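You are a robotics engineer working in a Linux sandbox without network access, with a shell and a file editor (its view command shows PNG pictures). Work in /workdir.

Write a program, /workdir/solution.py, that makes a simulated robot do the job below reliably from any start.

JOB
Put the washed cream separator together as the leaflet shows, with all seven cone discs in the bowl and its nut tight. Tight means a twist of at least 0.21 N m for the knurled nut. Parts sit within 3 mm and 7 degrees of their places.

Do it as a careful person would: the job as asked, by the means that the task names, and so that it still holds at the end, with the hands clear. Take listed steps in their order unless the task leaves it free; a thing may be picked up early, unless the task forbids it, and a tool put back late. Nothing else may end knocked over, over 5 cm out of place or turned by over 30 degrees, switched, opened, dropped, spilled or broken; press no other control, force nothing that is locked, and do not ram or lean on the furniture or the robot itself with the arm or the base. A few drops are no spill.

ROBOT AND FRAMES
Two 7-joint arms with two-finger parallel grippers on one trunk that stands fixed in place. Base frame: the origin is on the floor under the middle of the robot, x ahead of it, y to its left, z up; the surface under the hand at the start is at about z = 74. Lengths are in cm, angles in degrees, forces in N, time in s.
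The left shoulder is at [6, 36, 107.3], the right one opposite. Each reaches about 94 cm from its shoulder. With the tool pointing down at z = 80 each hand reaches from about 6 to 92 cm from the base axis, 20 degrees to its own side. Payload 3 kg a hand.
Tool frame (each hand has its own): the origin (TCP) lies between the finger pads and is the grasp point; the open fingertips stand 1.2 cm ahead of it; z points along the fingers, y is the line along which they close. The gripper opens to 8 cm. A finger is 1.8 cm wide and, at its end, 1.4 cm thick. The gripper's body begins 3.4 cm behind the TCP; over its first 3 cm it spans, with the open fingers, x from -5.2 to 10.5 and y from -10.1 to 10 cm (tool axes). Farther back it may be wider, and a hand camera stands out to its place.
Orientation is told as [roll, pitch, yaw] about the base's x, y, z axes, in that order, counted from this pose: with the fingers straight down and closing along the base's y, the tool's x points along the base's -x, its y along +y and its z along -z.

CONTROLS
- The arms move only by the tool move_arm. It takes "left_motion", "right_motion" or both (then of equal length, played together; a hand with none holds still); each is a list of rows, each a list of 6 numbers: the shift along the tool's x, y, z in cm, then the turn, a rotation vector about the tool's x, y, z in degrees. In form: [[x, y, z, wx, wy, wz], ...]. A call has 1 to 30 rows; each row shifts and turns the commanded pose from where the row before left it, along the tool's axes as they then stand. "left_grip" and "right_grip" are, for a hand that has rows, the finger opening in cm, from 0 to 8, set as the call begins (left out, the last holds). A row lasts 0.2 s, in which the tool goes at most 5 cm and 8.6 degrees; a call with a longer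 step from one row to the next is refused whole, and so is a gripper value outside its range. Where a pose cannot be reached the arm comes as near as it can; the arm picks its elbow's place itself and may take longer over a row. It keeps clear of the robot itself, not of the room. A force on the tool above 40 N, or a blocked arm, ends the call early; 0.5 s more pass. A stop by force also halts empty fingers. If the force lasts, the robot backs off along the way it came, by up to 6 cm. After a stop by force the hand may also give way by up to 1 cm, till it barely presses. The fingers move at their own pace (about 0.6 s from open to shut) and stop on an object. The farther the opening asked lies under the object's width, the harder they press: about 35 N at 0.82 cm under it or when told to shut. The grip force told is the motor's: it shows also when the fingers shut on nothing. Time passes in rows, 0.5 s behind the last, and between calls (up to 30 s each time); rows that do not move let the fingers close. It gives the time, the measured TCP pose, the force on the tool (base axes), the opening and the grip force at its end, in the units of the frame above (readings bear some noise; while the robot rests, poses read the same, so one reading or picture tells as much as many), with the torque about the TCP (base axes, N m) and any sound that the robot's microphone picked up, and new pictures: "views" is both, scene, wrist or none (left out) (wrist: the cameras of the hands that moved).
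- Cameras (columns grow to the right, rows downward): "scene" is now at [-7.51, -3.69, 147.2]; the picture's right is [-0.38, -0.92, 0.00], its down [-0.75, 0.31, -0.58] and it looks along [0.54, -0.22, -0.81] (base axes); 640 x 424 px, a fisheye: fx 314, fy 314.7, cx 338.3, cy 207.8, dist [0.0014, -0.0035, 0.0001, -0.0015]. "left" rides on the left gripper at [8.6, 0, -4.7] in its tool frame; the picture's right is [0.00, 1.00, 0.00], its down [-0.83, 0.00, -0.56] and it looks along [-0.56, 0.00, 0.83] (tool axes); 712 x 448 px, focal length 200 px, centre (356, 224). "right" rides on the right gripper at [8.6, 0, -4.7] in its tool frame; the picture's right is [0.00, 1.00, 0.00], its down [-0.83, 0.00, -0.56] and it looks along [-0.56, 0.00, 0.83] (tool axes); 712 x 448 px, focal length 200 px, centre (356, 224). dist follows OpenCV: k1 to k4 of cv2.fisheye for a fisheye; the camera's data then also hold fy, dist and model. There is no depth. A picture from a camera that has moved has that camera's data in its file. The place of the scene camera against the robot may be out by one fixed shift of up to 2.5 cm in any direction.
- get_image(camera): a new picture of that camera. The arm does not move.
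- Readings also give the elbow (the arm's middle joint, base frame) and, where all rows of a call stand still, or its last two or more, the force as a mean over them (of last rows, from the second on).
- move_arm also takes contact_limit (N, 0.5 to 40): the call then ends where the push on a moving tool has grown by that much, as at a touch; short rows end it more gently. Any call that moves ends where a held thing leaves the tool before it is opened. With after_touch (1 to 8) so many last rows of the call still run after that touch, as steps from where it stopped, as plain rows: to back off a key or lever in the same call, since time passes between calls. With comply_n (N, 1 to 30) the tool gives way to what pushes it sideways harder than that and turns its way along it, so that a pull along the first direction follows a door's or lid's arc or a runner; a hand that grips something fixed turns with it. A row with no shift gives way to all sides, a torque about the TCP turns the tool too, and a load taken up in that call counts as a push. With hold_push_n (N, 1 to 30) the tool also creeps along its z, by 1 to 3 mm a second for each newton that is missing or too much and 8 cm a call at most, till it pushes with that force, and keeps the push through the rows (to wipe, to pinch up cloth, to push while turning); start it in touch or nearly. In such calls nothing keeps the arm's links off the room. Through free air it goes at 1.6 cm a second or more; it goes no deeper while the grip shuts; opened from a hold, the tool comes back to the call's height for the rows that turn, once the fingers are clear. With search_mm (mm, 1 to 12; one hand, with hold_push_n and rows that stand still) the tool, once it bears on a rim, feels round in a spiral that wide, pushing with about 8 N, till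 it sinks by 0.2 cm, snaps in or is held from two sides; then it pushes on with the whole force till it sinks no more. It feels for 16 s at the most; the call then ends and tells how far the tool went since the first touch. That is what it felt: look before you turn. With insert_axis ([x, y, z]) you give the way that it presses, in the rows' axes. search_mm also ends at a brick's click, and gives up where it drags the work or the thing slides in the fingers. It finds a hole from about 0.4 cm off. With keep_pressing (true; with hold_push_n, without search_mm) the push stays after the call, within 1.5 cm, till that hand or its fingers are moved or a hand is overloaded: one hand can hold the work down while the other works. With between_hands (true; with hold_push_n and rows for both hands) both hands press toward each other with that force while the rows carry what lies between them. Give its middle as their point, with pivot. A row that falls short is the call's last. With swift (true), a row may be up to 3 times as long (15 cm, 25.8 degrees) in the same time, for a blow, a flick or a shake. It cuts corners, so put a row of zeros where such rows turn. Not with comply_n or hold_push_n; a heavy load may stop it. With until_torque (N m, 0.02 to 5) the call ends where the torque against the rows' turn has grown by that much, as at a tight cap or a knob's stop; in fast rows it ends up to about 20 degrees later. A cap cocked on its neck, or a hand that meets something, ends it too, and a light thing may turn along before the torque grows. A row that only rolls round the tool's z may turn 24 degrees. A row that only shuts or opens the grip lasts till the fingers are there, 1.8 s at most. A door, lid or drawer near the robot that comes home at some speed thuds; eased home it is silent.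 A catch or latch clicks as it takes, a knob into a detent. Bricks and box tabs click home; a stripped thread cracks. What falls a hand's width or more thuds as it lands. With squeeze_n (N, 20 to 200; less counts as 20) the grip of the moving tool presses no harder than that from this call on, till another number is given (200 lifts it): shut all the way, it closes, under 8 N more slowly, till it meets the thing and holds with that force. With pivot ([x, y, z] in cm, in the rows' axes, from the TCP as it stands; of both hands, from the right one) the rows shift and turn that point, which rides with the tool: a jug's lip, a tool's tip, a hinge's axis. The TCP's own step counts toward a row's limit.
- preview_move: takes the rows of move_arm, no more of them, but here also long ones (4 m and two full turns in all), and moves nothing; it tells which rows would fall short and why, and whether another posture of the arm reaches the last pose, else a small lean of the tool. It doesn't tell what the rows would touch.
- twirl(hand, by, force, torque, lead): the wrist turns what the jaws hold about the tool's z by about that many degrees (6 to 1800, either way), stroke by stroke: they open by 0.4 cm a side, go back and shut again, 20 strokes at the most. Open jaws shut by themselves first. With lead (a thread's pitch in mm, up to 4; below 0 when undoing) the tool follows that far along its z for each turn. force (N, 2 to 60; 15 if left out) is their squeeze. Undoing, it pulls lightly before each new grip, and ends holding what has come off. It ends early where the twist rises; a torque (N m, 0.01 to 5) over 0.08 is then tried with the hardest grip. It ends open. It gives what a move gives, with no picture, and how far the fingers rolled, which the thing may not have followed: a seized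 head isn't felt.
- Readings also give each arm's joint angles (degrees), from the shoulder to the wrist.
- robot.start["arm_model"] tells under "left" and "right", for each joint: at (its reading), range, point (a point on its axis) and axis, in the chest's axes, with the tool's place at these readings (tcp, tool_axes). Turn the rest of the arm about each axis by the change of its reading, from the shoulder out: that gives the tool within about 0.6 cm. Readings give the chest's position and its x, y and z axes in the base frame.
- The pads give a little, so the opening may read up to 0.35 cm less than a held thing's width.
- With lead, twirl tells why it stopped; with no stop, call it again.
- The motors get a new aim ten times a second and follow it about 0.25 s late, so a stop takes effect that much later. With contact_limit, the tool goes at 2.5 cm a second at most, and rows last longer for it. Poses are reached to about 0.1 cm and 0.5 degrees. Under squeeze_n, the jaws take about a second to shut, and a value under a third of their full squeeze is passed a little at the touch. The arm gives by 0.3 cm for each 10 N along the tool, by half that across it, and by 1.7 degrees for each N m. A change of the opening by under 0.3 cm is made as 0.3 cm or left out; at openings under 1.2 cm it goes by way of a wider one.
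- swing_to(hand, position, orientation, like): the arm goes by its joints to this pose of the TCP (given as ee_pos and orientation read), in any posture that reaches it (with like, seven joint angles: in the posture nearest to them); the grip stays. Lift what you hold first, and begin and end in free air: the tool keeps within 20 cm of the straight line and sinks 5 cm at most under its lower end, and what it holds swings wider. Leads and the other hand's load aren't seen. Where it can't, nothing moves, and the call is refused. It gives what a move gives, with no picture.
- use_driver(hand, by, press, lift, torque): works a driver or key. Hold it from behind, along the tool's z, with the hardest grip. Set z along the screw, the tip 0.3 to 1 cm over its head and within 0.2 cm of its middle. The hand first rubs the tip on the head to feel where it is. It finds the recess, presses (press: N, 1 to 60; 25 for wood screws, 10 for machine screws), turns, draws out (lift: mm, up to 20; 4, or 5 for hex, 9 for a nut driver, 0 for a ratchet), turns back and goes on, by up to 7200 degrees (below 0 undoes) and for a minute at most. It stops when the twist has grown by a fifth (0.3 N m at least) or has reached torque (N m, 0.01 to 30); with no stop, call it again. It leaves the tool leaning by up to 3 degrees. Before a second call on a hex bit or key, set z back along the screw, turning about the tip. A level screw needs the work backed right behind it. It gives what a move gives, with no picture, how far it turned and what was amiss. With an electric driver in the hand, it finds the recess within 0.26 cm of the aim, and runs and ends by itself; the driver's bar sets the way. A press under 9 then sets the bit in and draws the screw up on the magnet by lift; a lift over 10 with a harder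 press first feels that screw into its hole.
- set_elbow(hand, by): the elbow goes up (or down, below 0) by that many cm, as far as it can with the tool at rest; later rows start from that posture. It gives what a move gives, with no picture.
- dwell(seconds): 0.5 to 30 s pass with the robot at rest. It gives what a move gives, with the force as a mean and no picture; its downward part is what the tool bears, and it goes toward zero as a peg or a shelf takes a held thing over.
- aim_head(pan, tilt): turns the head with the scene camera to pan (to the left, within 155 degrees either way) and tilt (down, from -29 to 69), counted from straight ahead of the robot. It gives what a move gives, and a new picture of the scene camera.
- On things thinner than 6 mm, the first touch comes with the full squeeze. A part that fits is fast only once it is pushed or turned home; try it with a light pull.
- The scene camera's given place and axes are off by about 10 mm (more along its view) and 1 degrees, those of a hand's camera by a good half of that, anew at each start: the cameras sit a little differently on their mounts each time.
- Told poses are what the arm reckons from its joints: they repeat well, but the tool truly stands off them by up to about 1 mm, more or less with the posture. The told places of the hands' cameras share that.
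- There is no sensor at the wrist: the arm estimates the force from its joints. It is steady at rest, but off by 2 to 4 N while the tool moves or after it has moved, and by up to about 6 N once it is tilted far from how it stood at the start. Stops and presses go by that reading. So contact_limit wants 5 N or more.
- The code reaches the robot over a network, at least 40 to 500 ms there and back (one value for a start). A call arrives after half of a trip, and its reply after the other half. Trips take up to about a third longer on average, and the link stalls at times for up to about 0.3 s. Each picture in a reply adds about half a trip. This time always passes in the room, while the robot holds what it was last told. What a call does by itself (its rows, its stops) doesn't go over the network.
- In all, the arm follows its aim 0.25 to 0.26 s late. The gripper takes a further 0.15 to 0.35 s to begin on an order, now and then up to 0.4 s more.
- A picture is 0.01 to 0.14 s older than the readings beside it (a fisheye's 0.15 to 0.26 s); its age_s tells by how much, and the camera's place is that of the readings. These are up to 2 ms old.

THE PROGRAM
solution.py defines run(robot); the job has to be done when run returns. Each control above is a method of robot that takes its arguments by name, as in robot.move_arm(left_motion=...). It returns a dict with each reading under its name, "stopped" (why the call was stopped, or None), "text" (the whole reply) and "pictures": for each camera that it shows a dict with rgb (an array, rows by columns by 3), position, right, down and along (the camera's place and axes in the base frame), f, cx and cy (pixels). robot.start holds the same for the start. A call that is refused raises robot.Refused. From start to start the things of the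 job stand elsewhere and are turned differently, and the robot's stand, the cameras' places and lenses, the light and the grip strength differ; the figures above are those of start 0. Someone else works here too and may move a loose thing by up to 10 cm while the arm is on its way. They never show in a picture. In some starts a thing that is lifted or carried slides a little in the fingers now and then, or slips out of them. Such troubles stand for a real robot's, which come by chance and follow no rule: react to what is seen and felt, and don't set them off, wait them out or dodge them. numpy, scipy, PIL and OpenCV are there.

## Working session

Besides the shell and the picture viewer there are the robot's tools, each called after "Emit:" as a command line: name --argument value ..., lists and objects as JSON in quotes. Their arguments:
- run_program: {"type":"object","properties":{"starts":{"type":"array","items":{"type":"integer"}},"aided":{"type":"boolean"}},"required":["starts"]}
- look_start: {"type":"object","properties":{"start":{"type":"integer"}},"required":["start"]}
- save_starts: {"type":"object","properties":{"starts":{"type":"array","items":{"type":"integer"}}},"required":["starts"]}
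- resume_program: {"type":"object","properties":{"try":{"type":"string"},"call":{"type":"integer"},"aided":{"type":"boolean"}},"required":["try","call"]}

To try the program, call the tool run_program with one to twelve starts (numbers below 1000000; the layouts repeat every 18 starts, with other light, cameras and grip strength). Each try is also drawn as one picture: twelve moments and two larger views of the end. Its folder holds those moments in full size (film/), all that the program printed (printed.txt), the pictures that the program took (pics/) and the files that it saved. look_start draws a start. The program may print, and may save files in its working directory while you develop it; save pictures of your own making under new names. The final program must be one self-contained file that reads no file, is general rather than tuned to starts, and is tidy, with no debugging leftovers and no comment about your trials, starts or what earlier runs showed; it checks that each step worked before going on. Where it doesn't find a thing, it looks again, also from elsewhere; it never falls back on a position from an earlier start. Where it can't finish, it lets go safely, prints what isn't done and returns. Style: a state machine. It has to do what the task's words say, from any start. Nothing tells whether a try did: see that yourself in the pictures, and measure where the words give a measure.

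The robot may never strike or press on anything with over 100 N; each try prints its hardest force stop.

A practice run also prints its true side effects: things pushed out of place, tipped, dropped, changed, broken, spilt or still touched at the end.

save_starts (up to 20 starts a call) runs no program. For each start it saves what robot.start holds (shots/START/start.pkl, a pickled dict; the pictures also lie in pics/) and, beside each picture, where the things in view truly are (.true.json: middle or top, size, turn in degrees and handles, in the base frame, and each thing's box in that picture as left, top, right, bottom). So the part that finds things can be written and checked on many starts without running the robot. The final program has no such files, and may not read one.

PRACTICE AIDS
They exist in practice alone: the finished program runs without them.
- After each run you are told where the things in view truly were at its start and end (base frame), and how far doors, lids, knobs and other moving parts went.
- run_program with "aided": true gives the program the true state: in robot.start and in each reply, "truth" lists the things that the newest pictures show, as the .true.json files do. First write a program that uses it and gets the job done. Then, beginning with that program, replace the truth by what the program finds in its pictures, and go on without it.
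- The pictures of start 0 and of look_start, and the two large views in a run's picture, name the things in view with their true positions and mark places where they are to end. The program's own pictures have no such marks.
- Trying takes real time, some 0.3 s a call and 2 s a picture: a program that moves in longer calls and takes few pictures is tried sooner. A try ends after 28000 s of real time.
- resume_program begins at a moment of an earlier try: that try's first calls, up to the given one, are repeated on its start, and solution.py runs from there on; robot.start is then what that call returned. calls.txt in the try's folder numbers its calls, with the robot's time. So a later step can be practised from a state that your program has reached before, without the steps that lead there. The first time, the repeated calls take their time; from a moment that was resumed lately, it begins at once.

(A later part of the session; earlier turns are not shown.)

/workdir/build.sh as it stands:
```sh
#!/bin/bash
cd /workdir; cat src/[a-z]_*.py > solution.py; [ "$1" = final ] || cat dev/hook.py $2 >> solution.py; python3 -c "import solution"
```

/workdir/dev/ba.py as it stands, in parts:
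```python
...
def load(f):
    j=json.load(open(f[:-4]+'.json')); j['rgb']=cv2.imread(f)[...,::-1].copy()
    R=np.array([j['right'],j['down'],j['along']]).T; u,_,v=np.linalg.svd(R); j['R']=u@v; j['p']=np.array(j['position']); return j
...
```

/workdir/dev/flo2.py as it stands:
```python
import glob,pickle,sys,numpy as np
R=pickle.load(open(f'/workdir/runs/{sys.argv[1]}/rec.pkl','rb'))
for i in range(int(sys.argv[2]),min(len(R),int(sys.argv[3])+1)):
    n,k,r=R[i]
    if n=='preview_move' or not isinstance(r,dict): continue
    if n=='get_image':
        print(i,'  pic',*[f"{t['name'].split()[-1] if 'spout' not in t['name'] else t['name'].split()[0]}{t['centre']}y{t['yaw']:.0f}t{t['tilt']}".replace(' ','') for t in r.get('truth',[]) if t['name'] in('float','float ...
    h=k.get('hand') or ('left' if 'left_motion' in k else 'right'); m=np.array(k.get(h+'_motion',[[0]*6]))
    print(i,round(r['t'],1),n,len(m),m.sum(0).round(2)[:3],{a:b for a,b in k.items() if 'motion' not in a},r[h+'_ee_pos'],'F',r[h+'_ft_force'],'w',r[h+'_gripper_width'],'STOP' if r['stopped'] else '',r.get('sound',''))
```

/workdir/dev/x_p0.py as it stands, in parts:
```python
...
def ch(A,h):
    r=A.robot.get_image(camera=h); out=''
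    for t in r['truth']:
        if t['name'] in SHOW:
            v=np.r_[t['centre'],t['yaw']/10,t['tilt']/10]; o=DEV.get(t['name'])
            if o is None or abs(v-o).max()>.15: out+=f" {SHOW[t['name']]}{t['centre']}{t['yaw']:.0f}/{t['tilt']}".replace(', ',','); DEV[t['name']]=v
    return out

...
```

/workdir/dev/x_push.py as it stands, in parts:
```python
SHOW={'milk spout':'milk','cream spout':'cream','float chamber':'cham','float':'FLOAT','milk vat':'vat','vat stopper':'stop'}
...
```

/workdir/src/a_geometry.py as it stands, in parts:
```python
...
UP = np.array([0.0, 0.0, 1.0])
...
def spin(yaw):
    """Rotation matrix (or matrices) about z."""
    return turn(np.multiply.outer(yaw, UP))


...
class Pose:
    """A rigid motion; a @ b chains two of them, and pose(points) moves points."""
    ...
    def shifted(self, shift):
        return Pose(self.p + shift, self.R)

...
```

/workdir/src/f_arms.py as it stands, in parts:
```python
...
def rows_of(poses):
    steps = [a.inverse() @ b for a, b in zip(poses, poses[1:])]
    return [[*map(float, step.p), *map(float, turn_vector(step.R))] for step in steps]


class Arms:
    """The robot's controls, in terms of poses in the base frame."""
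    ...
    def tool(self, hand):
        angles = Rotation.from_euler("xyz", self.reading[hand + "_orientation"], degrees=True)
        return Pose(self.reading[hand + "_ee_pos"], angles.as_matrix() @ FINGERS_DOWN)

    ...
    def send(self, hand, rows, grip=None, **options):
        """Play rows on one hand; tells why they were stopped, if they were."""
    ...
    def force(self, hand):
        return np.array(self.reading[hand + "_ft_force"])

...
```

```bash
cd /workdir; cat runs/058_start125/printed.txt | cut -c1-300 | head -30; tail -60 solution.py; sed -n 168,180p runs/049_start125/calls.txt | cut -c1-260
```

```text
NEW 99.15/1  stop[56.0,-7.2,96.0]-113/1

        open('log.txt','w').write('\n'.join(LOG)+'\n'); pickle.dump(REC,open('rec.pkl','wb'))
        import resource; print('MB',resource.getrusage(0).ru_maxrss//1000,'real',round(time.time()-t),'cpu',round(time.process_time()-c),' '.join(l.split()[1]+'>'+l.split()[3]+l.split()[4] for l in LOG if '!!' in l and 'find -> judge' not in l)[:420])
SHOW={'milk spout':'milk','cream spout':'cream','float chamber':'cham','float':'FLOAT','milk vat':'vat','vat stopper':'stop'}
def peek(A,h,tag=''):
    r=A.robot.get_image(camera=h); R=A.reading
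    s=' '.join(f"{SHOW[t['name']]}{t['centre']}{t['yaw']:.0f}/{t['tilt']}".replace(' ','') for t in r.get('truth',[]) if t['name'] in SHOW).split()
    new=[x for x in s if x not in DEV.get('peek',[])]; DEV['peek']=s
    log('@',tag,R[h+'_ee_pos'],'F',R[h+'_ft_force'],'STOP' if R['stopped'] else '',R.get('sound',''),*new)
_run=run
def run(robot):
    if robot.start.get('t',1)==0: return _run(robot)
    A=Arms(robot,None); A.reading=robot.dwell(seconds=0.5); h=min(HANDS,key=lambda h:A.tool(h).p[2]); DEV['echo']=1
    peek(A,h,'start'); experiment(A,h)
def experiment(A,h):
    for i in range(14):
        A.send(h,[[*map(float,A.tool(h).R.T@(-.1*UP)),0,0,0]]*2); peek(A,h,'down')
        if A.reading[h+'_ft_force'][2]>30 or A.reading['stopped']: break
    for i in range(8):
        A.send(h,[[*map(float,A.tool(h).R.T@(.1*UP)),0,0,0]]*2); peek(A,h,'up')
        if A.reading[h+'_ft_force'][2]<3: break
    A.fingers(h,3.2); peek(A,h,'open'); A.rise(h,6); peek(A,h,'risen')
_survey=Job.survey
def _x(J):
    _survey(J); J.set_aside=[k for k in ('hood','nut')]; del STEPS[1:12]
    return J.choose
Job.survey=_x
_send=Arms.send
def _s(A,h,rows,grip=None,**k):
    x=_send(A,h,rows,grip,**k); J=DEV.get('job')
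    if J and J.step>=5 and length((A.tool(h).p-J.scene.drive.pose.p)[:2])<9 and DEV.get('truth'): peek(A,h,f"#{len(REC)-1} {DEV['state']} {k.get('contact_limit','')}")
    return x
Arms.send=_s
def dz(A,h,d,n=1,**k): return A.send(h,[[*map(float,A.tool(h).R.T@(d*UP)),0,0,0]]*n,**k)
def st(A,h): R=A.reading; return f"{R[h+'_ee_pos'][2]:.2f}/{R[h+'_ft_force'][2]:.0f}"+('S' if R['stopped'] else '')
def ch(A,h):
    r=A.robot.get_image(camera=h); out=''
    for t in r['truth']:
        if t['name'] in SHOW:
            v=np.r_[t['centre'],t['yaw']/10,t['tilt']/10]; o=DEV.get(t['name'])
            if o is None or abs(v-o).max()>.15: out+=f" {SHOW[t['name']]}{t['centre']}{t['yaw']:.0f}/{t['tilt']}".replace(', ',','); DEV[t['name']]=v
    return out

def full(A,h,tag=''):
    R=A.reading; print(tag,R[h+'_ee_pos'],R[h+'_ft_force'],R[h+'_wrist_torque'][:2],*[l for l in R['text'].split('\n') if not l.startswith(('t:','left','right','chest','head'))],ch(A,h))
Arms.send=_send
_bd=Arms.bear_down
def _b(A,h,*a):
    peek(A,h,'before'); ch(A,h); P0,F0=A.tool(h).p,A.force(h); e=unit((P0-shoulder(h))*[1,1,0]); B=np.array([e,np.cross(UP,e)*SIDE[h],UP]); out=[]; n0=len(REC)-1
    def s(A,h,*a,**k):
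        x=_send(A,h,*a,**k); c=' '.join(w for w in ch(A,h).split() if not w.startswith('stop')); F=B@(A.force(h)-F0)
        log('push',B@(A.tool(h).p-P0),F.round(1),c); out.append(f'{F[0]:.0f},{F[1]:.0f},{F[2]:.0f}'+(' JOLT '+c if c else '')); return x
    Arms.send=s; _bd(A,h,*a); Arms.send=_send; peek(A,h,'after'); print('#%d'%n0,'depth %.2f'%a[0],B@(A.tool(h).p-P0),*out)
Arms.bear_down=_b
def run(robot):
    rng=np.random.default_rng(); A=Arms(robot,None); A.reading=robot.dwell(seconds=.5+rng.random()*.2); h='left'; ch(A,h)
    A.send(h,[[*map(float,rng.uniform(-.02,.02,2)),0,0,0,0]])
    if rng.random()<.4:
        A.follow(h,[A.tool(h).shifted((d-1.2)*UP) for d in (1.2,.8,.4,0,-.4,-.7,-.95,-1.15,-1.25,-1.25,-.75,-.25)],contact_limit=31); print('OLD',st(A,h),ch(A,h))
    else: _bd(A,h,1.2,27); print('NEW',st(A,h),ch(A,h))
    A.fingers(h,3.2); print(ch(A,h))
168 317.8 s get_image
169 318.1 s get_image
170 319.7 s move_arm
171 319.9 s get_image
172 322.3 s move_arm
173 322.5 s get_image
174 322.8 s get_image
175 326.4 s move_arm
176 326.5 s get_image
177 327.0 s get_image
178 327.6 s get_image
179 334.0 s move_arm
180 334.2 s get_image
```

```bash
cd /workdir; python3 dev/flo2.py 049_start125 160 180 2>&1 | cut -c1-330 | head -40
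```

```text
160 306.2 move_arm 6 [-0.01 -0.03  2.99] {'contact_limit': 7.0} [64.0, 22.5, 82.04] F [0.2, 0.6, 0.1] w 3.97  
161 307.7 move_arm 1 [0. 0. 0.] {'squeeze_n': 200, 'left_grip': 0.0} [64.0, 22.5, 82.06] F [0.3, 0.6, 0.1] w 1.67  
162 313.1 move_arm 23 [ -5.22 -29.95 -23.96] {} [55.89, -6.85, 106.12] F [1.1, 1.6, -0.1] w 1.67  
163   pic cream[54.2,-8.8,87.1]y-135t0 chamber[56.0,-7.0,90.3]y-126t0 float[55.9,-7.0,90.5]y-167t0 vat[55.9,-7.0,94.4]y99t0
164   pic cream[54.2,-8.8,87.1]y-135t0 chamber[56.0,-7.0,90.3]y-126t0 float[55.9,-7.0,90.5]y-167t0 vat[55.9,-7.0,94.4]y99t0
165 314.9 move_arm 1 [-0.11 -0.21  0.  ] {} [55.93, -7.09, 106.09] F [1.9, 1.2, -0.7] w 1.67  
166   pic cream[54.2,-8.8,87.1]y-135t0 chamber[56.0,-7.0,90.3]y-126t0 float[55.9,-7.0,90.5]y-167t0 vat[55.9,-7.0,94.4]y99t0
167 317.6 move_arm 9 [ 0.03 -0.08  4.16] {'contact_limit': 7.0} [55.81, -7.07, 101.93] F [1.3, 0.7, 0.7] w 1.67  
168   pic cream[54.2,-8.8,87.1]y-135t0 chamber[56.0,-7.0,90.3]y-126t0 float[55.9,-7.0,90.5]y-167t0 vat[55.9,-7.0,94.4]y99t0
169   pic cream[54.2,-8.8,87.1]y-135t0 chamber[56.0,-7.0,90.3]y-126t0 float[55.9,-7.0,90.5]y-167t0 vat[55.9,-7.0,94.4]y99t0
170 319.7 move_arm 2 [-0.05  0.02  0.82] {'contact_limit': 7.0} [55.82, -7.07, 101.11] F [1.5, 0.0, -0.2] w 1.67  
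171   pic cream[54.2,-8.8,87.1]y-135t0 chamber[56.0,-7.0,90.3]y-126t0 float[55.9,-7.0,90.5]y-167t0 vat[55.9,-7.0,94.4]y99t0
172 322.3 move_arm 16 [-0.06 -0.    2.35] {'contact_limit': 6} [55.87, -7.15, 100.36] F [1.5, 0.4, 0.1] w 1.67 STOP 
173   pic cream[54.2,-8.8,87.1]y-135t0 chamber[56.0,-7.0,90.3]y-126t0 float[55.9,-7.0,90.5]y-167t0 vat[55.9,-7.0,94.4]y98t0
174   pic cream[54.2,-8.8,87.1]y-135t0 chamber[56.0,-7.0,90.3]y-126t0 float[55.9,-7.0,90.5]y-167t0 vat[55.9,-7.0,94.4]y98t0
175 326.4 move_arm 12 [-0.01 -0.01  1.45] {'contact_limit': 31} [55.92, -7.13, 99.14] F [1.8, -0.4, 5.5] w 1.67  
176   pic cream[54.3,-9.0,87.1]y-134t0 chamber[56.0,-7.3,90.3]y-126t0 float[56.5,-7.7,90.7]y-166t6 vat[56.0,-7.1,94.4]y99t0
177   pic cream[54.3,-9.0,87.1]y-134t0 chamber[56.0,-7.3,90.3]y-126t0 float[56.5,-7.7,90.7]y-166t6 vat[56.0,-7.1,94.4]y99t0
178   pic cream[54.3,-9.0,87.1]y-134t0 chamber[56.0,-7.3,90.3]y-126t0 float[56.5,-7.7,90.7]y-166t6 vat[56.0,-7.1,94.4]y99t0
179 334.0 move_arm 28 [ 0. -0.  0.] {} [55.88, -7.11, 99.14] F [1.8, -0.3, 5.8] w 1.67  
180   pic cream[54.3,-9.0,87.1]y-134t0 chamber[56.0,-7.2,90.3]y-126t0 float[56.5,-7.6,90.8]y-166t6 vat[55.9,-7.1,94.4]y99t0
```

```bash
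cd /workdir; cat > dev/x_p4.py <<'E'
def tr(r): return ' '.join(f"{SHOW[t['name']]}{t['centre']}{t['yaw']:.0f}/{t['tilt']}".replace(' ','') for t in r.get('truth',[]) if t['name'] in SHOW)
def run(robot):
    print('start',robot.start.get('t'),tr(robot.start))
    for i in range(3):
        r=robot.get_image(camera='left'); print(r.get('t'),tr(r))
    r=robot.dwell(seconds=.5); print(r['t'],r['left_ee_pos'],r['left_ft_force'])
    r=robot.get_image(camera='left'); print(r.get('t'),tr(r))
E
./build.sh dev "dev/x_push.py dev/x_p0.py dev/x_p4.py"; sed -n 1,4p runs/049_start125/calls.txt
```

```text
1 1.7 s move_arm
2 4.4 s move_arm
3 6.7 s move_arm
4 9.4 s move_arm
```

Emit:
resume_program --try "049_start125" --call 174 --aided true

```text
start 125: the program ran to its end; ended at 325 s after 5 calls; force stops 0; side effects: separator tap is still touched; picture: runs/059_start125/film.png
truly, at the start (base frame, cm): bowl base middle [73.8, 15.2, 78.6], turned 95.0 degrees; rubber ring middle [64.0, 15.7, 76.1], turned -90.0 degrees; cone disc middle [55.2, 33.8, 77.0], turned -92.0 degrees; cone disc middle [55.0, 26.6, 77.0], turned -92.0 degrees; cone disc middle [54.8, 19.5, 77.0], turned -92.0 degrees; cone disc middle [54.6, 12.3, 77.0], turned -92.0 degrees; cone disc middle [47.6, 34.1, 77.0], turned -92.0 degrees; cone disc middle [47.4, 26.9, 77.0], turned -92.0 degrees; cone disc middle [47.2, 19.7, 77.0], turned -92.0 degrees; necked disc middle [47.0, 12.5, 77.4], turned -92.0 degrees; bowl hood middle [83.3, 19.6, 77.0], turned 56.0 degrees; milk spout middle [68.2, -19.0, 76.8], turned -135.0 degrees; cream spout middle [45.4, -19.6, 76.2], turned 27.0 degrees; float chamber middle [44.3, -39.9, 75.7], turned -129.0 degrees; float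 middle [44.9, 2.3, 74.8], turned -100.0 degrees; milk vat middle [66.8, -49.5, 77.1], turned 65.0 degrees
truly, at the end (base frame, cm): rubber ring middle [64.0, 15.7, 76.1], turned -90.0 degrees; cone disc middle [55.2, 33.8, 77.0], turned -92.0 degrees; cone disc middle [55.0, 26.6, 77.0], turned -92.0 degrees; cone disc middle [54.8, 19.5, 77.0], turned -92.0 degrees; cone disc middle [54.6, 12.3, 77.0], turned -92.0 degrees; cone disc middle [47.6, 34.1, 77.0], turned -92.0 degrees; cone disc middle [47.4, 26.9, 77.0], turned -92.0 degrees; cone disc middle [47.2, 19.7, 77.0], turned -92.0 degrees; necked disc middle [47.0, 12.5, 77.4], turned -92.0 degrees; bowl hood middle [83.3, 19.6, 77.0], turned 56.0 degrees; milk spout middle [54.2, -5.3, 82.7], turned 135.0 degrees; cream spout middle [54.3, -9.0, 87.1], turned -134.0 degrees; float chamber middle [56.0, -7.3, 90.3], turned -126.0 degrees; milk vat middle [56.0, -7.1, 94.5], turned 99.0 degrees; vat stopper middle [55.9, -7.1, 97.2], turned -113.0 degrees; knurled nut middle [73.9, -4.5, 74.6], turned -110.0 degrees
start 322.8 milk[54.3,-5.2,82.7]135/0 cream[54.2,-8.8,87.1]-135/0 cham[56.0,-7.0,90.3]-126/0 vat[55.9,-7.0,94.4]98/0 stop[55.9,-7.0,97.2]-113/1
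None milk[54.3,-5.2,82.7]135/0 cream[54.2,-8.8,87.1]-135/0 cham[56.0,-7.0,90.3]-126/0 vat[55.9,-7.0,94.4]98/0 stop[55.9,-7.0,97.2]-113/1
None milk[54.3,-5.2,82.7]135/0 cream[54.2,-8.8,87.1]-135/0 cham[56.0,-7.0,90.3]-126/0 vat[55.9,-7.0,94.4]98/0 stop[55.9,-7.0,97.2]-113/1
None milk[54.2,-5.3,82.7]135/0 cream[54.3,-9.0,87.1]-134/0 cham[56.0,-7.3,90.3]-126/0 vat[56.0,-7.1,94.5]99/0 stop[55.9,-7.1,97.2]-113/1
324.8 [55.87, -7.11, 100.31] [1.5, 0.5, -1.4]
None milk[54.2,-5.3,82.7]135/0 cream[54.3,-9.0,87.1]-134/0 cham[56.0,-7.3,90.3]-126/0 vat[56.0,-7.1,94.5]99/1 stop[55.9,-7.1,97.2]-113/1
```

```bash
cd /workdir; cat > dev/x_p4.py <<'E'
def tr(r): return ' '.join(f"{SHOW[t['name']]}{t['centre']}{t['yaw']:.0f}/{t['tilt']}".replace(' ','') for t in r.get('truth',[]) if t['name'] in SHOW)
def run(robot):
    r=robot.move_arm(left_motion=[[0,0,-1.5,0,0,0]],views='wrist'); print(r['t'],r['left_ee_pos'],r['left_ft_force'],tr(r))
    r=robot.dwell(seconds=1.5); print(r['t'],r['left_ee_pos'],r['left_ft_force'])
    r=robot.get_image(camera='left'); print(r.get('t'),tr(r))
E
./build.sh dev "dev/x_push.py dev/x_p0.py dev/x_p4.py"; grep -n -A12 '"stopper"\|"vat"\|"float"\|"chamber"' src/b_shapes.py | head -70
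```

```text
163:    "chamber": Shape("pale", SKIRT + [(4.98, 3.33, RIM), (4.69, 3.43, RIM), (4.69, 1.01, RIM),
164-                                      (0.57, 1.05, RIM), (0.57, 0.7)]),
165:    "float": Shape("red", [(0, 0), (2.3, 0), (2.5, 0.2, RIM), (2.5, 1.4, RIM), (2.3, 1.6, RIM),
166-                           (0, 1.6)]),
167:    "vat": Shape("pale", [(5.1, 0.8), (5.1, 0), (5.42, 0, RIM), (5.22, 0.91, RIM),
168-                          (6.92, 3.55, RIM), (6.9, 6.19, RIM), (6.61, 6.21, RIM), (6.6, 3.7),
169-                          (4.89, 1.06, RIM), (1, 1.1), (1, 2.36, RIM), (0.6, 2.37, RIM),
170-                          (0.6, 0.7)]),
171:    "stopper": Shape("black", [(0, 0), (0.5, 0.1, RIM), (0.58, 1.55), (0.8, 1.6, RIM),
172-                               (0.8, 1.85, RIM), (0.4, 2.35), (0.4, 5.75), (0.85, 5.8, RIM),
173-                               (0.85, 7.45, RIM), (0, 7.6)]),
174-}
175-CHANNELS = {kind: wire_shape(SHAPES[kind].colour, channel(top),
176-                             lattice(np.arange(6.5, 10, 0.5), [0], [top - 0.8], [0], [0], [1]))
177-            for kind, top in (("milk", 3.75), ("cream", 3.1))}
178-
179-# The leaflet's steps, each with the height over the table at which the part's foot is set.
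180-STEPS = ([("base", 6.0), ("ring", 7.4)] + [("disc", 8.05 + 0.4 * i) for i in range(7)]
181-         + [("neck", 10.85), ("hood", 7.9), ("nut", 14.85), ("milk", 5.9), ("cream", 10.9),
182:            ("chamber", 14.6), ("float", 15.7), ("vat", 17.3), ("stopper", 18.2)])
183-SPOUT_YAW = {"milk": 135.0, "cream": -135.0}
184:RACK_HEIGHT = {"ring": 1.9, "disc": 2.1, "neck": 2.1, "stopper": 1.1}
185-FALLEN_TILTS = {"base": (108,), "disc": (39, 180), "neck": (39, 135), "hood": (90, 180),
186:                "stopper": (90,)}
187-THREADED = ("ring", "disc", "neck")
188:CASINGS = ("milk", "cream", "chamber", "vat")
189:REVERSIBLE = ("ring", "nut", "float")
190-BOARD = 1.0
191-WALL_TOP = 300.0
192-POST_TOP = TABLE + 15.2
193-
194-
```

Emit:
resume_program --try "049_start125" --call 174 --aided true

```text
start 125: the program ran to its end; ended at 326 s after 3 calls; force stops 0; side effects: separator tap is still touched; picture: runs/060_start125/film.png
truly, at the start (base frame, cm): bowl base middle [73.8, 15.2, 78.6], turned 95.0 degrees; rubber ring middle [64.0, 15.7, 76.1], turned -90.0 degrees; cone disc middle [55.2, 33.8, 77.0], turned -92.0 degrees; cone disc middle [55.0, 26.6, 77.0], turned -92.0 degrees; cone disc middle [54.8, 19.5, 77.0], turned -92.0 degrees; cone disc middle [54.6, 12.3, 77.0], turned -92.0 degrees; cone disc middle [47.6, 34.1, 77.0], turned -92.0 degrees; cone disc middle [47.4, 26.9, 77.0], turned -92.0 degrees; cone disc middle [47.2, 19.7, 77.0], turned -92.0 degrees; necked disc middle [47.0, 12.5, 77.4], turned -92.0 degrees; bowl hood middle [83.3, 19.6, 77.0], turned 56.0 degrees; milk spout middle [68.2, -19.0, 76.8], turned -135.0 degrees; cream spout middle [45.4, -19.6, 76.2], turned 27.0 degrees; float chamber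 middle [44.3, -39.9, 75.7], turned -129.0 degrees; float middle [44.9, 2.3, 74.8], turned -100.0 degrees; milk vat middle [66.8, -49.5, 77.1], turned 65.0 degrees
truly, at the end (base frame, cm): rubber ring middle [64.0, 15.7, 76.1], turned -90.0 degrees; cone disc middle [55.2, 33.8, 77.0], turned -92.0 degrees; cone disc middle [55.0, 26.6, 77.0], turned -92.0 degrees; cone disc middle [54.8, 19.5, 77.0], turned -92.0 degrees; cone disc middle [54.6, 12.3, 77.0], turned -92.0 degrees; cone disc middle [47.6, 34.1, 77.0], turned -92.0 degrees; cone disc middle [47.4, 26.9, 77.0], turned -92.0 degrees; cone disc middle [47.2, 19.7, 77.0], turned -92.0 degrees; necked disc middle [47.0, 12.5, 77.4], turned -92.0 degrees; bowl hood middle [83.3, 19.6, 77.0], turned 56.0 degrees; milk spout middle [54.3, -5.2, 82.7], turned 135.0 degrees; cream spout middle [54.2, -8.8, 87.1], turned -135.0 degrees; float chamber middle [56.0, -7.0, 90.3], turned -126.0 degrees; float middle [55.9, -7.0, 90.5], turned -167.0 degrees; milk vat middle [55.9, -7.0, 95.9], turned 98.0 degrees; vat stopper middle [55.9, -7.0, 98.7], turned -113.0 degrees
323.7 [55.85, -7.13, 101.88] [1.7, 1.1, -2.9] milk[54.3,-5.2,82.7]135/0 cream[54.2,-8.8,87.1]-135/0 cham[56.0,-7.0,90.3]-126/0 vat[55.9,-7.0,95.9]98/0 stop[55.9,-7.0,98.7]-113/0
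326.0 [55.85, -7.12, 101.85] [1.9, 1.2, -2.7]
None milk[54.3,-5.2,82.7]135/0 cream[54.2,-8.8,87.1]-135/0 cham[56.0,-7.0,90.3]-126/0 vat[55.9,-7.0,95.9]98/0 stop[55.9,-7.0,98.7]-113/1
```

```bash
cd /workdir; ls pics | head -60; ls pics | wc -l; grep -il leaflet start0/pics/*.json shots/0/pics/*.json 2>/dev/null; python3 - <<'E'
import json,glob
for f in glob.glob('shots/0/pics/*scene.true.json'):
    d=json.load(open(f)); 
    for t in (d if isinstance(d,list) else d.get('things',d)): print(t['name'],t.get('centre'),t.get('size'))
E
```

```text
e.png
e2.png
m.png
m2.png
scenes0.png
scenes1.png
6
bowl base [80.5, -8.8, 78.6] [6.6, 6.6, 9.2]
rubber ring [77.5, 14.2, 76.1] [6.0, 6.0, 0.5]
cone disc [64.1, 23.9, 77.0] [5.4, 5.4, 1.7]
cone disc [61.8, 17.0, 77.0] [5.4, 5.4, 1.7]
cone disc [59.5, 10.2, 77.0] [5.4, 5.4, 1.7]
cone disc [57.3, 3.4, 77.0] [5.4, 5.4, 1.7]
cone disc [56.8, 26.3, 77.0] [5.4, 5.4, 1.7]
cone disc [54.6, 19.4, 77.0] [5.4, 5.4, 1.7]
cone disc [52.3, 12.6, 77.0] [5.4, 5.4, 1.7]
necked disc [50.1, 5.7, 77.4] [5.4, 5.4, 2.6]
bowl hood [59.2, 36.0, 77.0] [6.4, 6.4, 6.1]
milk spout [76.2, -28.6, 76.8] [15.8, 10.8, 5.7]
cream spout [57.3, -28.6, 76.2] [15.8, 10.8, 4.4]
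float chamber [62.6, -48.4, 75.7] [10.8, 10.8, 3.4]
float [44.6, -14.8, 74.8] [5.0, 5.0, 1.6]
milk vat [83.7, -47.9, 77.1] [13.8, 13.8, 6.2]
```

View /workdir/start0/pics/000_scene.png

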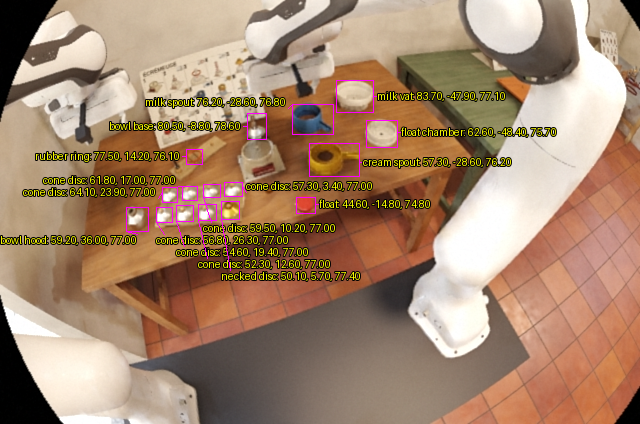

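```bash
cd /workdir; ls runs | head -8; ls runs/001*/pics runs/002*/pics 2>/dev/null | head -50
```

```text
013_start17
013_start18
013_start21
013_start22
013_start24
013_start26
013_start27
013_start29
```

```bash
cd /workdir; cat > dev/x_p4.py <<'E'
def run(robot):
    import time; t0=time.time()
    A=Arms(robot,None); h='left'; T=A.tool(h)
    A.send(h,[[0,0,-.4,0,0,0]]); print(ch(A,h))
    aim=T.shifted(.4*UP)
    def to(*poses):
        nonlocal aim
        A.send(h,rows_of([aim,*poses])); aim=poses[-1]
    to(*[T.shifted(z*UP) for z in (.2,.1,0,-.05)]); print('down',A.force(h),ch(A,h))
    T=aim
    for i in range(4):
        to(*[T]*30); print('rest',A.force(h),ch(A,h))
    for i in range(8):
        to(*[T.shifted(np.array([np.cos(a)-1,np.sin(a),0])@spin(i*100)*.03) for a in np.linspace(0,2*np.pi,30)]); print('slide',A.force(h),ch(A,h))
    for i in range(6):
        to(*[Pose(T.p,spin(3*np.sin(a))@T.R) for a in np.linspace(0,2*np.pi,30)]); print('turn',A.force(h),ch(A,h))
    print(time.time()-t0)
E
./build.sh dev "dev/x_push.py dev/x_p0.py dev/x_p4.py"
```

```text
(no output)
```

Emit:
resume_program --try "049_start125" --call 174 --aided true

```text
start 125: the program ran to its end; ended at 451 s after 40 calls; force stops 0; side effects: separator tap is still touched; picture: runs/061_start125/film.png
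truly, at the start (base frame, cm): bowl base middle [73.8, 15.2, 78.6], turned 95.0 degrees; rubber ring middle [64.0, 15.7, 76.1], turned -90.0 degrees; cone disc middle [55.2, 33.8, 77.0], turned -92.0 degrees; cone disc middle [55.0, 26.6, 77.0], turned -92.0 degrees; cone disc middle [54.8, 19.5, 77.0], turned -92.0 degrees; cone disc middle [54.6, 12.3, 77.0], turned -92.0 degrees; cone disc middle [47.6, 34.1, 77.0], turned -92.0 degrees; cone disc middle [47.4, 26.9, 77.0], turned -92.0 degrees; cone disc middle [47.2, 19.7, 77.0], turned -92.0 degrees; necked disc middle [47.0, 12.5, 77.4], turned -92.0 degrees; bowl hood middle [83.3, 19.6, 77.0], turned 56.0 degrees; milk spout middle [68.2, -19.0, 76.8], turned -135.0 degrees; cream spout middle [45.4, -19.6, 76.2], turned 27.0 degrees; float chamber middle [44.3, -39.9, 75.7], turned -129.0 degrees; float middle [44.9, 2.3, 74.8], turned -100.0 degrees; milk vat middle [66.8, -49.5, 77.1], turned 65.0 degrees
truly, at the end (base frame, cm): rubber ring middle [64.0, 15.7, 76.1], turned -90.0 degrees; cone disc middle [55.2, 33.8, 77.0], turned -92.0 degrees; cone disc middle [55.0, 26.6, 77.0], turned -92.0 degrees; cone disc middle [54.8, 19.5, 77.0], turned -92.0 degrees; cone disc middle [54.6, 12.3, 77.0], turned -92.0 degrees; cone disc middle [47.6, 34.1, 77.0], turned -92.0 degrees; cone disc middle [47.4, 26.9, 77.0], turned -92.0 degrees; cone disc middle [47.2, 19.7, 77.0], turned -92.0 degrees; necked disc middle [47.0, 12.5, 77.4], turned -92.0 degrees; bowl hood middle [83.3, 19.6, 77.0], turned 56.0 degrees; milk spout middle [54.2, -5.2, 82.7], turned 133.0 degrees; cream spout middle [53.9, -8.5, 87.1], turned -142.0 degrees; float chamber middle [55.8, -7.0, 90.3], turned -133.0 degrees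; milk vat middle [55.8, -7.0, 94.9], turned 97.0 degrees; vat stopper middle [55.8, -7.0, 97.1], turned -114.0 degrees; knurled nut middle [73.9, -4.5, 74.6], turned -110.0 degrees
 milk[54.3,-5.2,82.7]135/0 cream[54.2,-8.8,87.1]-135/0 cham[56.0,-7.0,90.3]-126/0 vat[55.9,-7.0,94.8]98/0 stop[55.9,-7.0,97.6]-113/1
down [1.1 0.6 1.3]  vat[55.9,-7.0,94.4]98/0 stop[55.9,-7.1,97.2]-113/1
rest [1.6 0.5 1.8] 
rest [1.6 0.4 1.9] 
rest [1.4 0.4 1.9] 
rest [1.3 0.5 1.8] 
slide [1.3 1.3 2.7] 
slide [ 1.   1.  -0.6] 
slide [ 0.7  0.8 -0.5] 
slide [-0.2  1.   1.6] 
slide [ 0.4  0.5 -1.5] 
slide [ 0.4  0.7 -0.8] 
slide [ 0.6  0.9 -0.4] 
slide [ 0.7  0.8 -0.4] 
turn [ 1.5  1.3 -0.9]  milk[54.2,-5.2,82.7]133/0 cream[53.9,-8.5,87.1]-142/0 cham[55.9,-7.0,90.3]-133/0 vat[55.7,-7.0,94.9]97/0
turn [ 2.4  0.6 -0.6] 
turn [ 1.   0.4 -0.2] 
turn [ 0.7  1.8 -0.9] 
turn [ 0.8  1.5 -0.5] 
turn [ 0.7  1.1 -0.7] 
424.1287171840668
```

```bash
cd /workdir; cat src/e_plan.py
```

```text
# ---------------------------------------------------------------------------- planning

UPPER_ARM, FOREARM, HAND_LENGTH, WRIST_OFFSET = 32.66, 39.28, 20.7, 8.8
ROLL_MIDDLE = {"left": -45.0, "right": 45.0}
ROLL_RANGE = 164.0
PALM_DEPTH = 3.4
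AWKWARD = 17.0
FALLEN = 60.0
PITCHES = [0] + [way * pitch for pitch in (8, 16, 23, 29, 34, 39, 45, 52, 58, 64, 70)
                 for way in (-1, 1)]
YAWS = np.arange(0, 360, 7.5)

# Balls (x, y, z, radius) that cover the hand, in the tool's frame.
FINGER_BALLS = np.vstack([lattice([-0.6, 0.6], [0.3, 1.05], [0.9], [0.33]),
                          lattice([-0.45, 0.45], [0.45, 1.2], [0.2, -0.5], [0.5]),
                          [[0, 1.6, -1.6, 0.95], [0, 2.2, -2.6, 1.0]]])
BODY_BALLS = np.vstack([lattice([-0.9, 0.9], span(8.8, 1.76), [-4.7], [1.4]),
                        lattice([0], span(7, 3.5), [-7.5], [3.3]),
                        [[-3.8, 0, -5, 1.7], [5, 0, -7.5, 2], [8.8, 0, -6, 2.8],
                         [0, 0, -13, 5], [0, 0, -20, 5.5]]])

# How a part is held: the point between the pads (radius, height), how far ahead of the TCP
# it lies, the lowest height of the fingertips, and the openings before, during and after.
Grip = namedtuple("Grip", "style radius height depth floor before width after")
GRIPS = {
    "base": [Grip("across", 0, 7.4, 0, 0, 5, 1.56, 3.5)],
    "ring": [Grip("inside", 0, 0.25, 0.95, -1, 1.3, 2.07, 1.75),
             Grip("wall", 2.75, 0.25, 0.95, -1, 1.8, 0.32, 1.5)],
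    "disc": [Grip("across", 0, 0.2, 0.5, -1, 6.5, 5.34, 6.6)],
    "neck": [Grip("across", 0, 0.2, 0.5, -1, 6.5, 5.34, 6.6)],
    "hood": [Grip("across", 0, 5.55, 0.6, 4.95, 6, 3.37, 5.5)],
    "nut": [Grip("across", 0, 0.7, 0.7, 0.2, 4.2, 2.62, 4.2)],
    "milk": [Grip("channel", 8.0, 3.0, 0, 0, 3.6, 1.8, 3.2),
             Grip("wall", 4.85, 5.2, 0.3, 4.2, 1.9, 0.32, 1.5)],
    "cream": [Grip("channel", 7.2, 2.6, 0, 0, 3.6, 1.8, 3.2),
              Grip("wall", 4.83, 3.9, 0.4, 3.3, 1.4, 0.32, 1.3)],
    "chamber": [Grip("wall", 4.84, 2.8, 0.1, 1.6, 1.9, 0.32, 1.3)],
    "float": [Grip("across", 0, 1.0, 0.75, 0.5, 6.4, 4.87, 5.4),
              Grip("across", 0.5, 1.1, 0.85, 0.7, 6.4, 4.87, 5.4)],
    "vat": [Grip("wall", 6.75, 5.4, 0, 4.1, 2.4, 0.32, 1.8)],
    "stopper": [Grip("across", 0, 6.8, 0.2, 0, 4, 1.65, 3.2)],
}
RING_PINCH = Grip("across", 0, 0.35, 0.65, -1, 7.3, 5.5, 7.3)
Plan = namedtuple("Plan", "cost hand grip hold pick place goal tips", defaults=(None, None, False))
Posture = namedtuple("Posture", "stretch gap bend twist roll balls")


def shoulder(hand):
    return np.array([6, 36 * SIDE[hand], 107.3])


def attitude(yaw, tilt=(0, 0, 0)):
    """The tool's axes for a yaw and a lean (a level rotation vector)."""
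    return turn(tilt) @ spin(yaw) @ FINGERS_DOWN


def posture(hand, p, R):
    """The arm for each of the tool's poses, with the elbow up.

    Gives the wrist's distance from the shoulder and the level part of it, the wrist's three
    angles, and balls that cover the wrist and the forearm.
    """
    back = -R[:, :, 2]
    flange = p + HAND_LENGTH * back
    wrist = flange + WRIST_OFFSET * unit(shoulder(hand) - flange)
    for _ in range(4):
        home = shoulder(hand) - wrist
        stretch = length(home)
        cosine = (FOREARM ** 2 + stretch ** 2 - UPPER_ARM ** 2) / (2 * FOREARM * stretch)
        rise = np.arcsin(home[:, 2] / stretch) + np.arccos(np.clip(cosine, -1, 1)) + 0.211
        forearm = heading(bearing(home)) * np.cos(rise)[:, None] + np.sin(rise)[:, None] * UP
        hinge = unit(np.cross(back, forearm))
        inward = np.cross(hinge, back)
        wrist = flange + WRIST_OFFSET * inward
    bend = np.degrees(np.arccos((back * forearm).sum(1))) * np.sign((inward * home)[:, :2].sum(1))
    twist = np.degrees(np.arccos(np.clip((hinge * unit(np.cross(UP, home))).sum(1), -1, 1)))
    roll = np.degrees(np.arctan2((R[:, :, 0] * hinge).sum(1), (R[:, :, 0] * inward).sum(1)))
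    roll = ROLL_MIDDLE[hand] + wrap(roll - ROLL_MIDDLE[hand])
    centres = np.stack([wrist, wrist + 7 * hinge, wrist - 7 * hinge, wrist + 9 * forearm,
                        wrist + 18 * forearm], 1)
    balls = np.insert(centres, 3, 5.8, axis=2)
    return Posture(stretch, length(home[:, :2]), bend, twist, roll, balls)


def carried(balls, p, R):
    """Balls of the tool's frame in the base frame, for each of the tool's poses."""
    centres = balls[:, :3] @ np.swapaxes(R, 1, 2) + p[:, None]
    return np.insert(centres, 3, balls[:, 3], axis=2)


def finger_balls(opening):
    one = FINGER_BALLS + [0, opening / 2, 0, 0]
    return np.vstack([one, one * [1, -1, 1, 1]])


def arm_costs(hand, p, R):
    """How awkward each of the tool's poses is for the arm; infinite where it is out of reach."""
    stretch, gap, bend, twist, roll, _ = posture(hand, p, R)
    spare = ROLL_RANGE - abs(roll - ROLL_MIDDLE[hand])
    costs = (4 * ramp(stretch, 64, 71) ** 2 + 8 * ramp(stretch, 70.8, 71.6)
             + 4 * ramp(gap, 20, 17) ** 2 + 4 * ramp(bend, 35, 12) ** 2 + 8 * ramp(bend, 12, 4)
             + 6 * ramp(twist, 45, 85) ** 2 + 4 * ramp(spare, 55, 12) ** 2 + (roll / 200) ** 2)
    barred = (stretch > 71.6) | (gap < 17.3) | (bend < 4) | (twist > 85) | (spare < 12)
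    return np.where(barred, np.inf, costs)


def pose_costs(hand, p, R, opening, columns, rise=0.0):
    """How awkward or tight each of the tool's poses is; infinite where it can't be taken."""
    costs = np.full(len(p), np.inf)
    ok = (R[:, 2, 2] < -0.3) & (over_table(carried(BODY_BALLS, p, R)) > 0.3)
    if ok.any():
        costs[ok] = (arm_costs(hand, p[ok], R[ok]) + arm_costs(hand, p[ok] + rise * UP, R[ok])
                     + 4 * ramp(-SIDE[hand] * p[ok, 1], 8, 30))
    ok = np.isfinite(costs)
    if ok.any():
        body = np.hstack([carried(BODY_BALLS, p[ok], R[ok]), posture(hand, p[ok], R[ok]).balls])
        room = np.minimum(clearance(body, columns).min(1), over_table(body))
        gap = clearance(carried(finger_balls(opening), p[ok], R[ok]), columns).min(1)
        costs[ok] += np.where((room < 0.3) | (gap < 0.05), np.inf,
                              8 * ramp(room, 2, 0.3) ** 2 + 8 * ramp(gap, 0.7, 0) ** 2)
    return costs


def over_table(balls):
    """Height of the lowest of each set of balls over the table."""
    return (balls[..., 2] - balls[..., 3]).min(-1) - TABLE


def touches(balls, p, R, things):
    """For each of the tool's poses, whether the balls that it carries touch any of the things."""
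    columns = [row for thing in things for row in columns_of(thing)]
    return clearance(carried(balls, p, R), columns).min(1) < 0


def hold_of(grip, pitch, flip):
    """The tool's pose in the frame of the part that it holds."""
    R = attitude(flip + (90 if grip.style == "wall" else 180)) @ turn([0, pitch, 0])
    p = np.array([grip.radius, 0, grip.height]) - grip.depth * R[:, 2]
    return Pose(p + max(0, grip.floor - lowest_tip(Pose(p, R), 0)) * UP, R)


def fits_hand(shape, grip, hold):
    """Whether a part in a hold keeps clear of the hand, but for the pads."""
    balls = np.vstack([BODY_BALLS, finger_balls(grip.after)])
    return (shape.distance(hold(balls[:, :3])) > balls[:, 3] - 0.1).all()


def lowest_tip(tool, opening):
    return tool(lattice([-0.9, 0.9], np.array([-1, 1]) * (opening / 2 + 1.35), [1.2]))[:, 2].min()


def round_about(pose, hold, yaws):
    """The tool's poses for a hold at several yaws round a part."""
    turned = pose.R @ spin(yaws)
    return pose.p + turned @ hold.p, turned @ hold.R


def release_pose(kind, goal, hold):
    """Where a part is let go: at its goal, or above it where the palm would meet the post."""
    if kind in THREADED and goal.p[2] > TABLE + 6:
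        return goal.shifted(max(0, POST_TOP + 0.3 - PALM_DEPTH - (goal @ hold).p[2]) * UP)
    return goal


def cheapest_first(plans):
    return sorted((plan for plan in plans if np.isfinite(plan.cost)), key=lambda plan: plan.cost)


class Planner:
    """The ways in which one thing of a scene can be moved."""

    def __init__(self, scene, thing, grips=None):
        self.scene, self.thing, self.kind = scene, thing, thing.kind
        self.grips = grips or GRIPS[thing.kind]
        if thing.pose.tilt > FALLEN:
            self.grips = [grip._replace(depth=max(grip.depth, 0.65), before=grip.width + 1.15)
                          for grip in self.grips]
        elif scene.on_stack(thing.pose):
            self.grips = [grip._replace(before=min(grip.before, grip.after)) for grip in self.grips]
        self.around = scene.columns([other for other in scene.loose if other is not thing])
        self.everything = scene.columns(scene.others(thing))
        self.stack = [other for other in scene.stack if other is not thing]

    def costs(self, hand, pose, hold, yaws, opening):
        """How awkward a hold is at each of the yaws round the thing at a pose."""
        p, R = round_about(pose, hold, yaws)
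        fingers = finger_balls(opening)
        if self.scene.on_stack(pose):
            barred = touches(np.vstack([BODY_BALLS, fingers]), p, R, self.stack)
            return np.where(barred, np.inf, pose_costs(hand, p, R, opening, self.around, 10))
        blocked = self.scene.ground(p) - TABLE - over_table(carried(fingers, p, R))
        p = p + np.outer(np.maximum(blocked + 0.15, 0), UP)
        costs = pose_costs(hand, p, R, opening, self.everything, 10)
        return np.where(blocked > 0.85, np.inf, costs)

    def transfers(self, goal, pitches=PITCHES):
        """Ways to take the thing and set it down at a goal."""
        kind, start, plans = self.kind, self.thing.pose, []
        second_best = 1.5 * AWKWARD if kind in SPOUT_YAW and self.scene.on_stack(goal) else 3
        for pitch, hand, (rank, grip) in itertools.product(pitches, HANDS, enumerate(self.grips)):
            yaws = np.zeros(1) if grip.style == "channel" else YAWS
            if kind in SPOUT_YAW and grip.style == "wall":
                yaws = yaws[abs(wrap(yaws)) > 35]
            slant = abs(wrap(pitch, 180))
            price = (slant / 11) ** 2 + slant / 8 + rank * second_best
            if len(plans) > 3 and price > cheapest_first(plans)[3].cost:
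                continue
            for flip in (0, 180) if grip.style == "wall" else (0,):
                hold = hold_of(grip, pitch, flip)
                picking = self.costs(hand, start, hold, yaws, grip.before)
                if np.isinf(picking).all() or not fits_hand(self.thing.shape, grip, hold):
                    continue
                end = release_pose(kind, goal, hold)
                placing = self.costs(hand, end, hold, yaws, grip.after)
                if kind == "base" and self.scene.on_stack(goal):
                    placing = (placing + np.roll(placing, 6) + np.roll(placing, -6)) / 3
                costs = price + picking[:, None] + placing
                if kind in SPOUT_YAW:
                    costs[~np.eye(len(yaws), dtype=bool)] = np.inf
                i, j = np.unravel_index(costs.argmin(), costs.shape)
                if np.isfinite(costs[i, j]):
                    first, last = Pose(R=spin(yaws[i])) @ hold, Pose(R=spin(yaws[j])) @ hold
                    plans.append(Plan(costs[i, j], hand, grip, first, start @ first, end @ last,
                                      goal))
        return cheapest_first(plans)

    def cost_at_step(self, step, pose):
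        """How awkward it will be to bring the thing from a pose to its seat at a later step."""
        future = Planner(self.scene.at_step(step, self.thing), Thing(self.kind, pose))
        return min((plan.cost for plan in future.transfers(self.scene.seat(step))), default=np.inf)

    def stands(self):
        """Where the thing can be put by: the stopper in its holder, the others on the table."""
        return [self.scene.holder] if self.kind == "stopper" else self.free_poses(margin=1.5)

    def free_poses(self, margin):
        """Poses in which the thing would be clear of everything, the handiest first."""
        scene, radius = self.scene, self.thing.shape.radius
        spots = scene.drive.pose(lattice(np.arange(-18, 19, 2), span(50, 2), [0]))
        spots = spots[scene.on_table(spots, radius + 2.5 + margin)]
        room = clearance(np.insert(spots, 3, radius, axis=1), self.everything)
        reach = np.min([length(spots - shoulder(hand)) for hand in HANDS], 0)
        merit = (np.minimum(room, 7) - 0.12 * length(spots - self.thing.pose.p)
                 - 6 * ramp(reach, 70, 85))
        merit[room < margin] = -np.inf
        while np.isfinite(merit.max()):
            spot = spots[merit.argmax()]
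            merit[length(spots - spot) < 7] = -np.inf
            for yaw in range(0, 360, 45) if self.kind in SPOUT_YAW else (0,):
                pose = Pose(spot, spin(yaw))
                footprint = balls_of(Thing(self.kind, pose)) * [1, 1, 0, 1] + [0, 0, TABLE, 0]
                if clearance(footprint, self.everything).min() > 1:
                    yield pose

    def detours(self, step):
        """Ways to move the thing to a free spot from which it is easy to take at its step."""
        plans = []
        for pose in self.stands() if self.transfers(self.thing.pose) else ():
            ways = self.transfers(pose)[:3]
            later = self.cost_at_step(step, pose) if ways else np.inf
            plans += [plan._replace(cost=plan.cost + later) for plan in ways if later < AWKWARD]
            if len(plans) >= 12:
                break
        return cheapest_first(plans)

    def slanted_holds(self):
        """The holds on the thing, at all pitches, in which it fits the hand."""
        holds = [hold_of(self.grips[0], pitch, 0) for pitch in range(-180, 180, 4)]
        return [hold for hold in holds if fits_hand(self.thing.shape, self.grips[0], hold)]

    def slanted_picks(self):
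        """Ways to take a fallen thing as it lies, without a goal yet."""
        grip, start, picks = self.grips[0], self.thing.pose, []
        for hand, hold in itertools.product(HANDS, self.slanted_holds()):
            costs = self.costs(hand, start, hold, YAWS, grip.before)
            costs += 30 * round_about(start, hold, YAWS)[1][:, 2, 1] ** 2
            first = Pose(R=spin(YAWS[costs.argmin()])) @ hold
            picks.append(Plan(costs.min(), hand, grip, first, start @ first))
        return cheapest_first(picks)

    def shifts(self, goal):
        """Ways to take a tilted thing as it lies and shift it to a goal without turning it."""
        plans = []
        for pick in self.slanted_picks():
            cost = self.costs(pick.hand, goal, pick.hold, span(5, 5), pick.grip.after).max()
            cost += pick.cost - pick.pick.tilt / 10
            plans.append(pick._replace(cost=cost, place=goal @ pick.hold, goal=goal))
        return cheapest_first(plans)

    def leanings(self, picks, spot, tilt, later=0.0):
        """The picks, completed so that the thing leans at a spot and the pads are level.

        Later costs, if any, are given for each of the yaws towards which it may lean.
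        """
        rest, plans = self.thing.shape.resting(turn([0, tilt, 0])), []
        for pick, side in itertools.product(picks, (-90, 90)):
            leaning = rest @ Pose(R=spin(side - bearing(pick.hold.R[:, 1])))
            costs = later + self.costs(pick.hand, spot, leaning @ pick.hold, YAWS, pick.grip.after)
            goal = spot @ Pose(R=spin(YAWS[costs.argmin()])) @ leaning
            plans.append(pick._replace(cost=pick.cost + costs.min(), place=goal @ pick.hold,
                                       goal=goal))
        return cheapest_first(plans)[:2]

    def turnovers(self):
        """Ways to set a fallen thing on its edge, from where it tips back onto its foot."""
        if self.kind == "stopper":
            return
        picks = sorted(self.slanted_picks(), key=lambda pick: pick.cost - pick.hold.tilt)[:8]
        spots = list(itertools.islice(self.free_poses(margin=4), 6))
        for tilt in range(16, int(min(101, self.thing.pose.tilt - 45)), 7):
            plans = [plan for spot in spots for plan in self.leanings(picks, spot, tilt)]
            yield from (plan._replace(tips=tilt > 42) for plan in cheapest_first(plans)[:4])

    def relays(self):
        """Ways to move a fallen thing, as it lies, to where it can be taken more from its top."""
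        tilt = min(FALLEN_TILTS.get(self.kind, (90, 180)),
                   key=lambda tilt: abs(tilt - self.thing.pose.tilt))
        rest, picks = self.thing.shape.resting(turn([0, tilt, 0])), self.slanted_picks()[:12]
        plans, opening = [], self.grips[0].before
        for spot in itertools.islice(self.free_poses(margin=4), 6):
            later = np.min([self.costs(hand, spot, rest @ hold, YAWS, opening) + 180 - hold.tilt
                            for hand in HANDS for hold in self.slanted_holds()], 0)
            plans += self.leanings(picks, spot, tilt, later)
        return cheapest_first(plans)

    def set_downs(self, plan, hold):
        """Ways to put the thing, which is in the hand, down on a free spot."""
        yaws = np.zeros(1) if self.kind in SPOUT_YAW else YAWS
        for pose in self.stands():
            costs = self.costs(plan.hand, pose, hold, yaws, plan.grip.after)
            if costs.min() < AWKWARD / 2:
                place = pose @ Pose(R=spin(yaws[costs.argmin()])) @ hold
                yield plan._replace(place=place, goal=pose)

    def presses(self):
        """Hands and poses that put the shut fingertips on the thing, where it stands highest."""
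        pose, shape = self.thing.pose, self.thing.shape
        if self.kind == "stopper":
            sides = [(pose(shape.height * UP), unit(shoulder(hand) - pose.p)) for hand in HANDS]
        else:
            yaws = bearing(pose.R[2]) + span(30 if pose.tilt > 4 else 150, 30)
            sides = [(pose(2.75 * heading(yaw) + 0.4 * UP), pose.R @ heading(yaw)) for yaw in yaws]
        options, ways = lattice(range(0, 360, 15), [0, 12, 24, 36]), []
        for hand, (point, outward) in itertools.product(HANDS, sides):
            R = attitude(options[:, 0], options[:, 1:] * unit(np.cross(UP, outward)))
            p = point - 1.2 * R[:, :, 2]
            costs = pose_costs(hand, p, R, 0, self.around, 10) + (options[:, 1] / 8) ** 2
            costs[touches(BODY_BALLS, p - UP, R, self.stack)
                  | touches(finger_balls(0), p + UP, R, self.stack)] = np.inf
            ways.append((costs.min(), hand, Pose(p[costs.argmin()], R[costs.argmin()])))
        return [way[1:] for way in sorted(ways, key=lambda way: way[0]) if np.isfinite(way[0])]


def balls_of(thing):
    """Small balls round the foot and the top of a thing."""
    shape = thing.shape
    points = [shape.circle(r, z, 1.5)[:, :3] for r in (shape.radius / 2, shape.radius)
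              for z in (0, shape.height)]
    if thing.kind in SPOUT_YAW:
        points.append(lattice([6, 7.5, 9, 10.4], [-0.9, 0.9], [1.3]))
    return np.insert(thing.pose(np.vstack(points)), 3, 0.1, axis=1)


def viewpoints(scene, hand, target, distances, yaws):
    """Poses, well clear of everything, from which a hand looks at a target; the easiest first."""
    outward = unit(np.cross(target - shoulder(hand), UP))
    yaws, leans, distances = lattice(yaws, [-30, -20, -10, 0, 10, 20, 30, 42], distances).T
    R = attitude(yaws, np.outer(leans, outward))
    p = target - (R @ LENS(np.outer(distances, UP))[..., None])[..., 0]
    columns = [(*row[:6], row[6] + 2.5, -np.inf, row[8]) for row in scene.columns(scene.things)]
    costs = (pose_costs(hand, p - 2 * UP, R, 8, columns, rise=4)
             + (leans / 10) ** 2 + abs(yaws - yaws.mean()) / 60 + distances / 4)
    return [Pose(p[i], R[i]) for i in np.argsort(costs)[:4] if np.isfinite(costs[i])]
```

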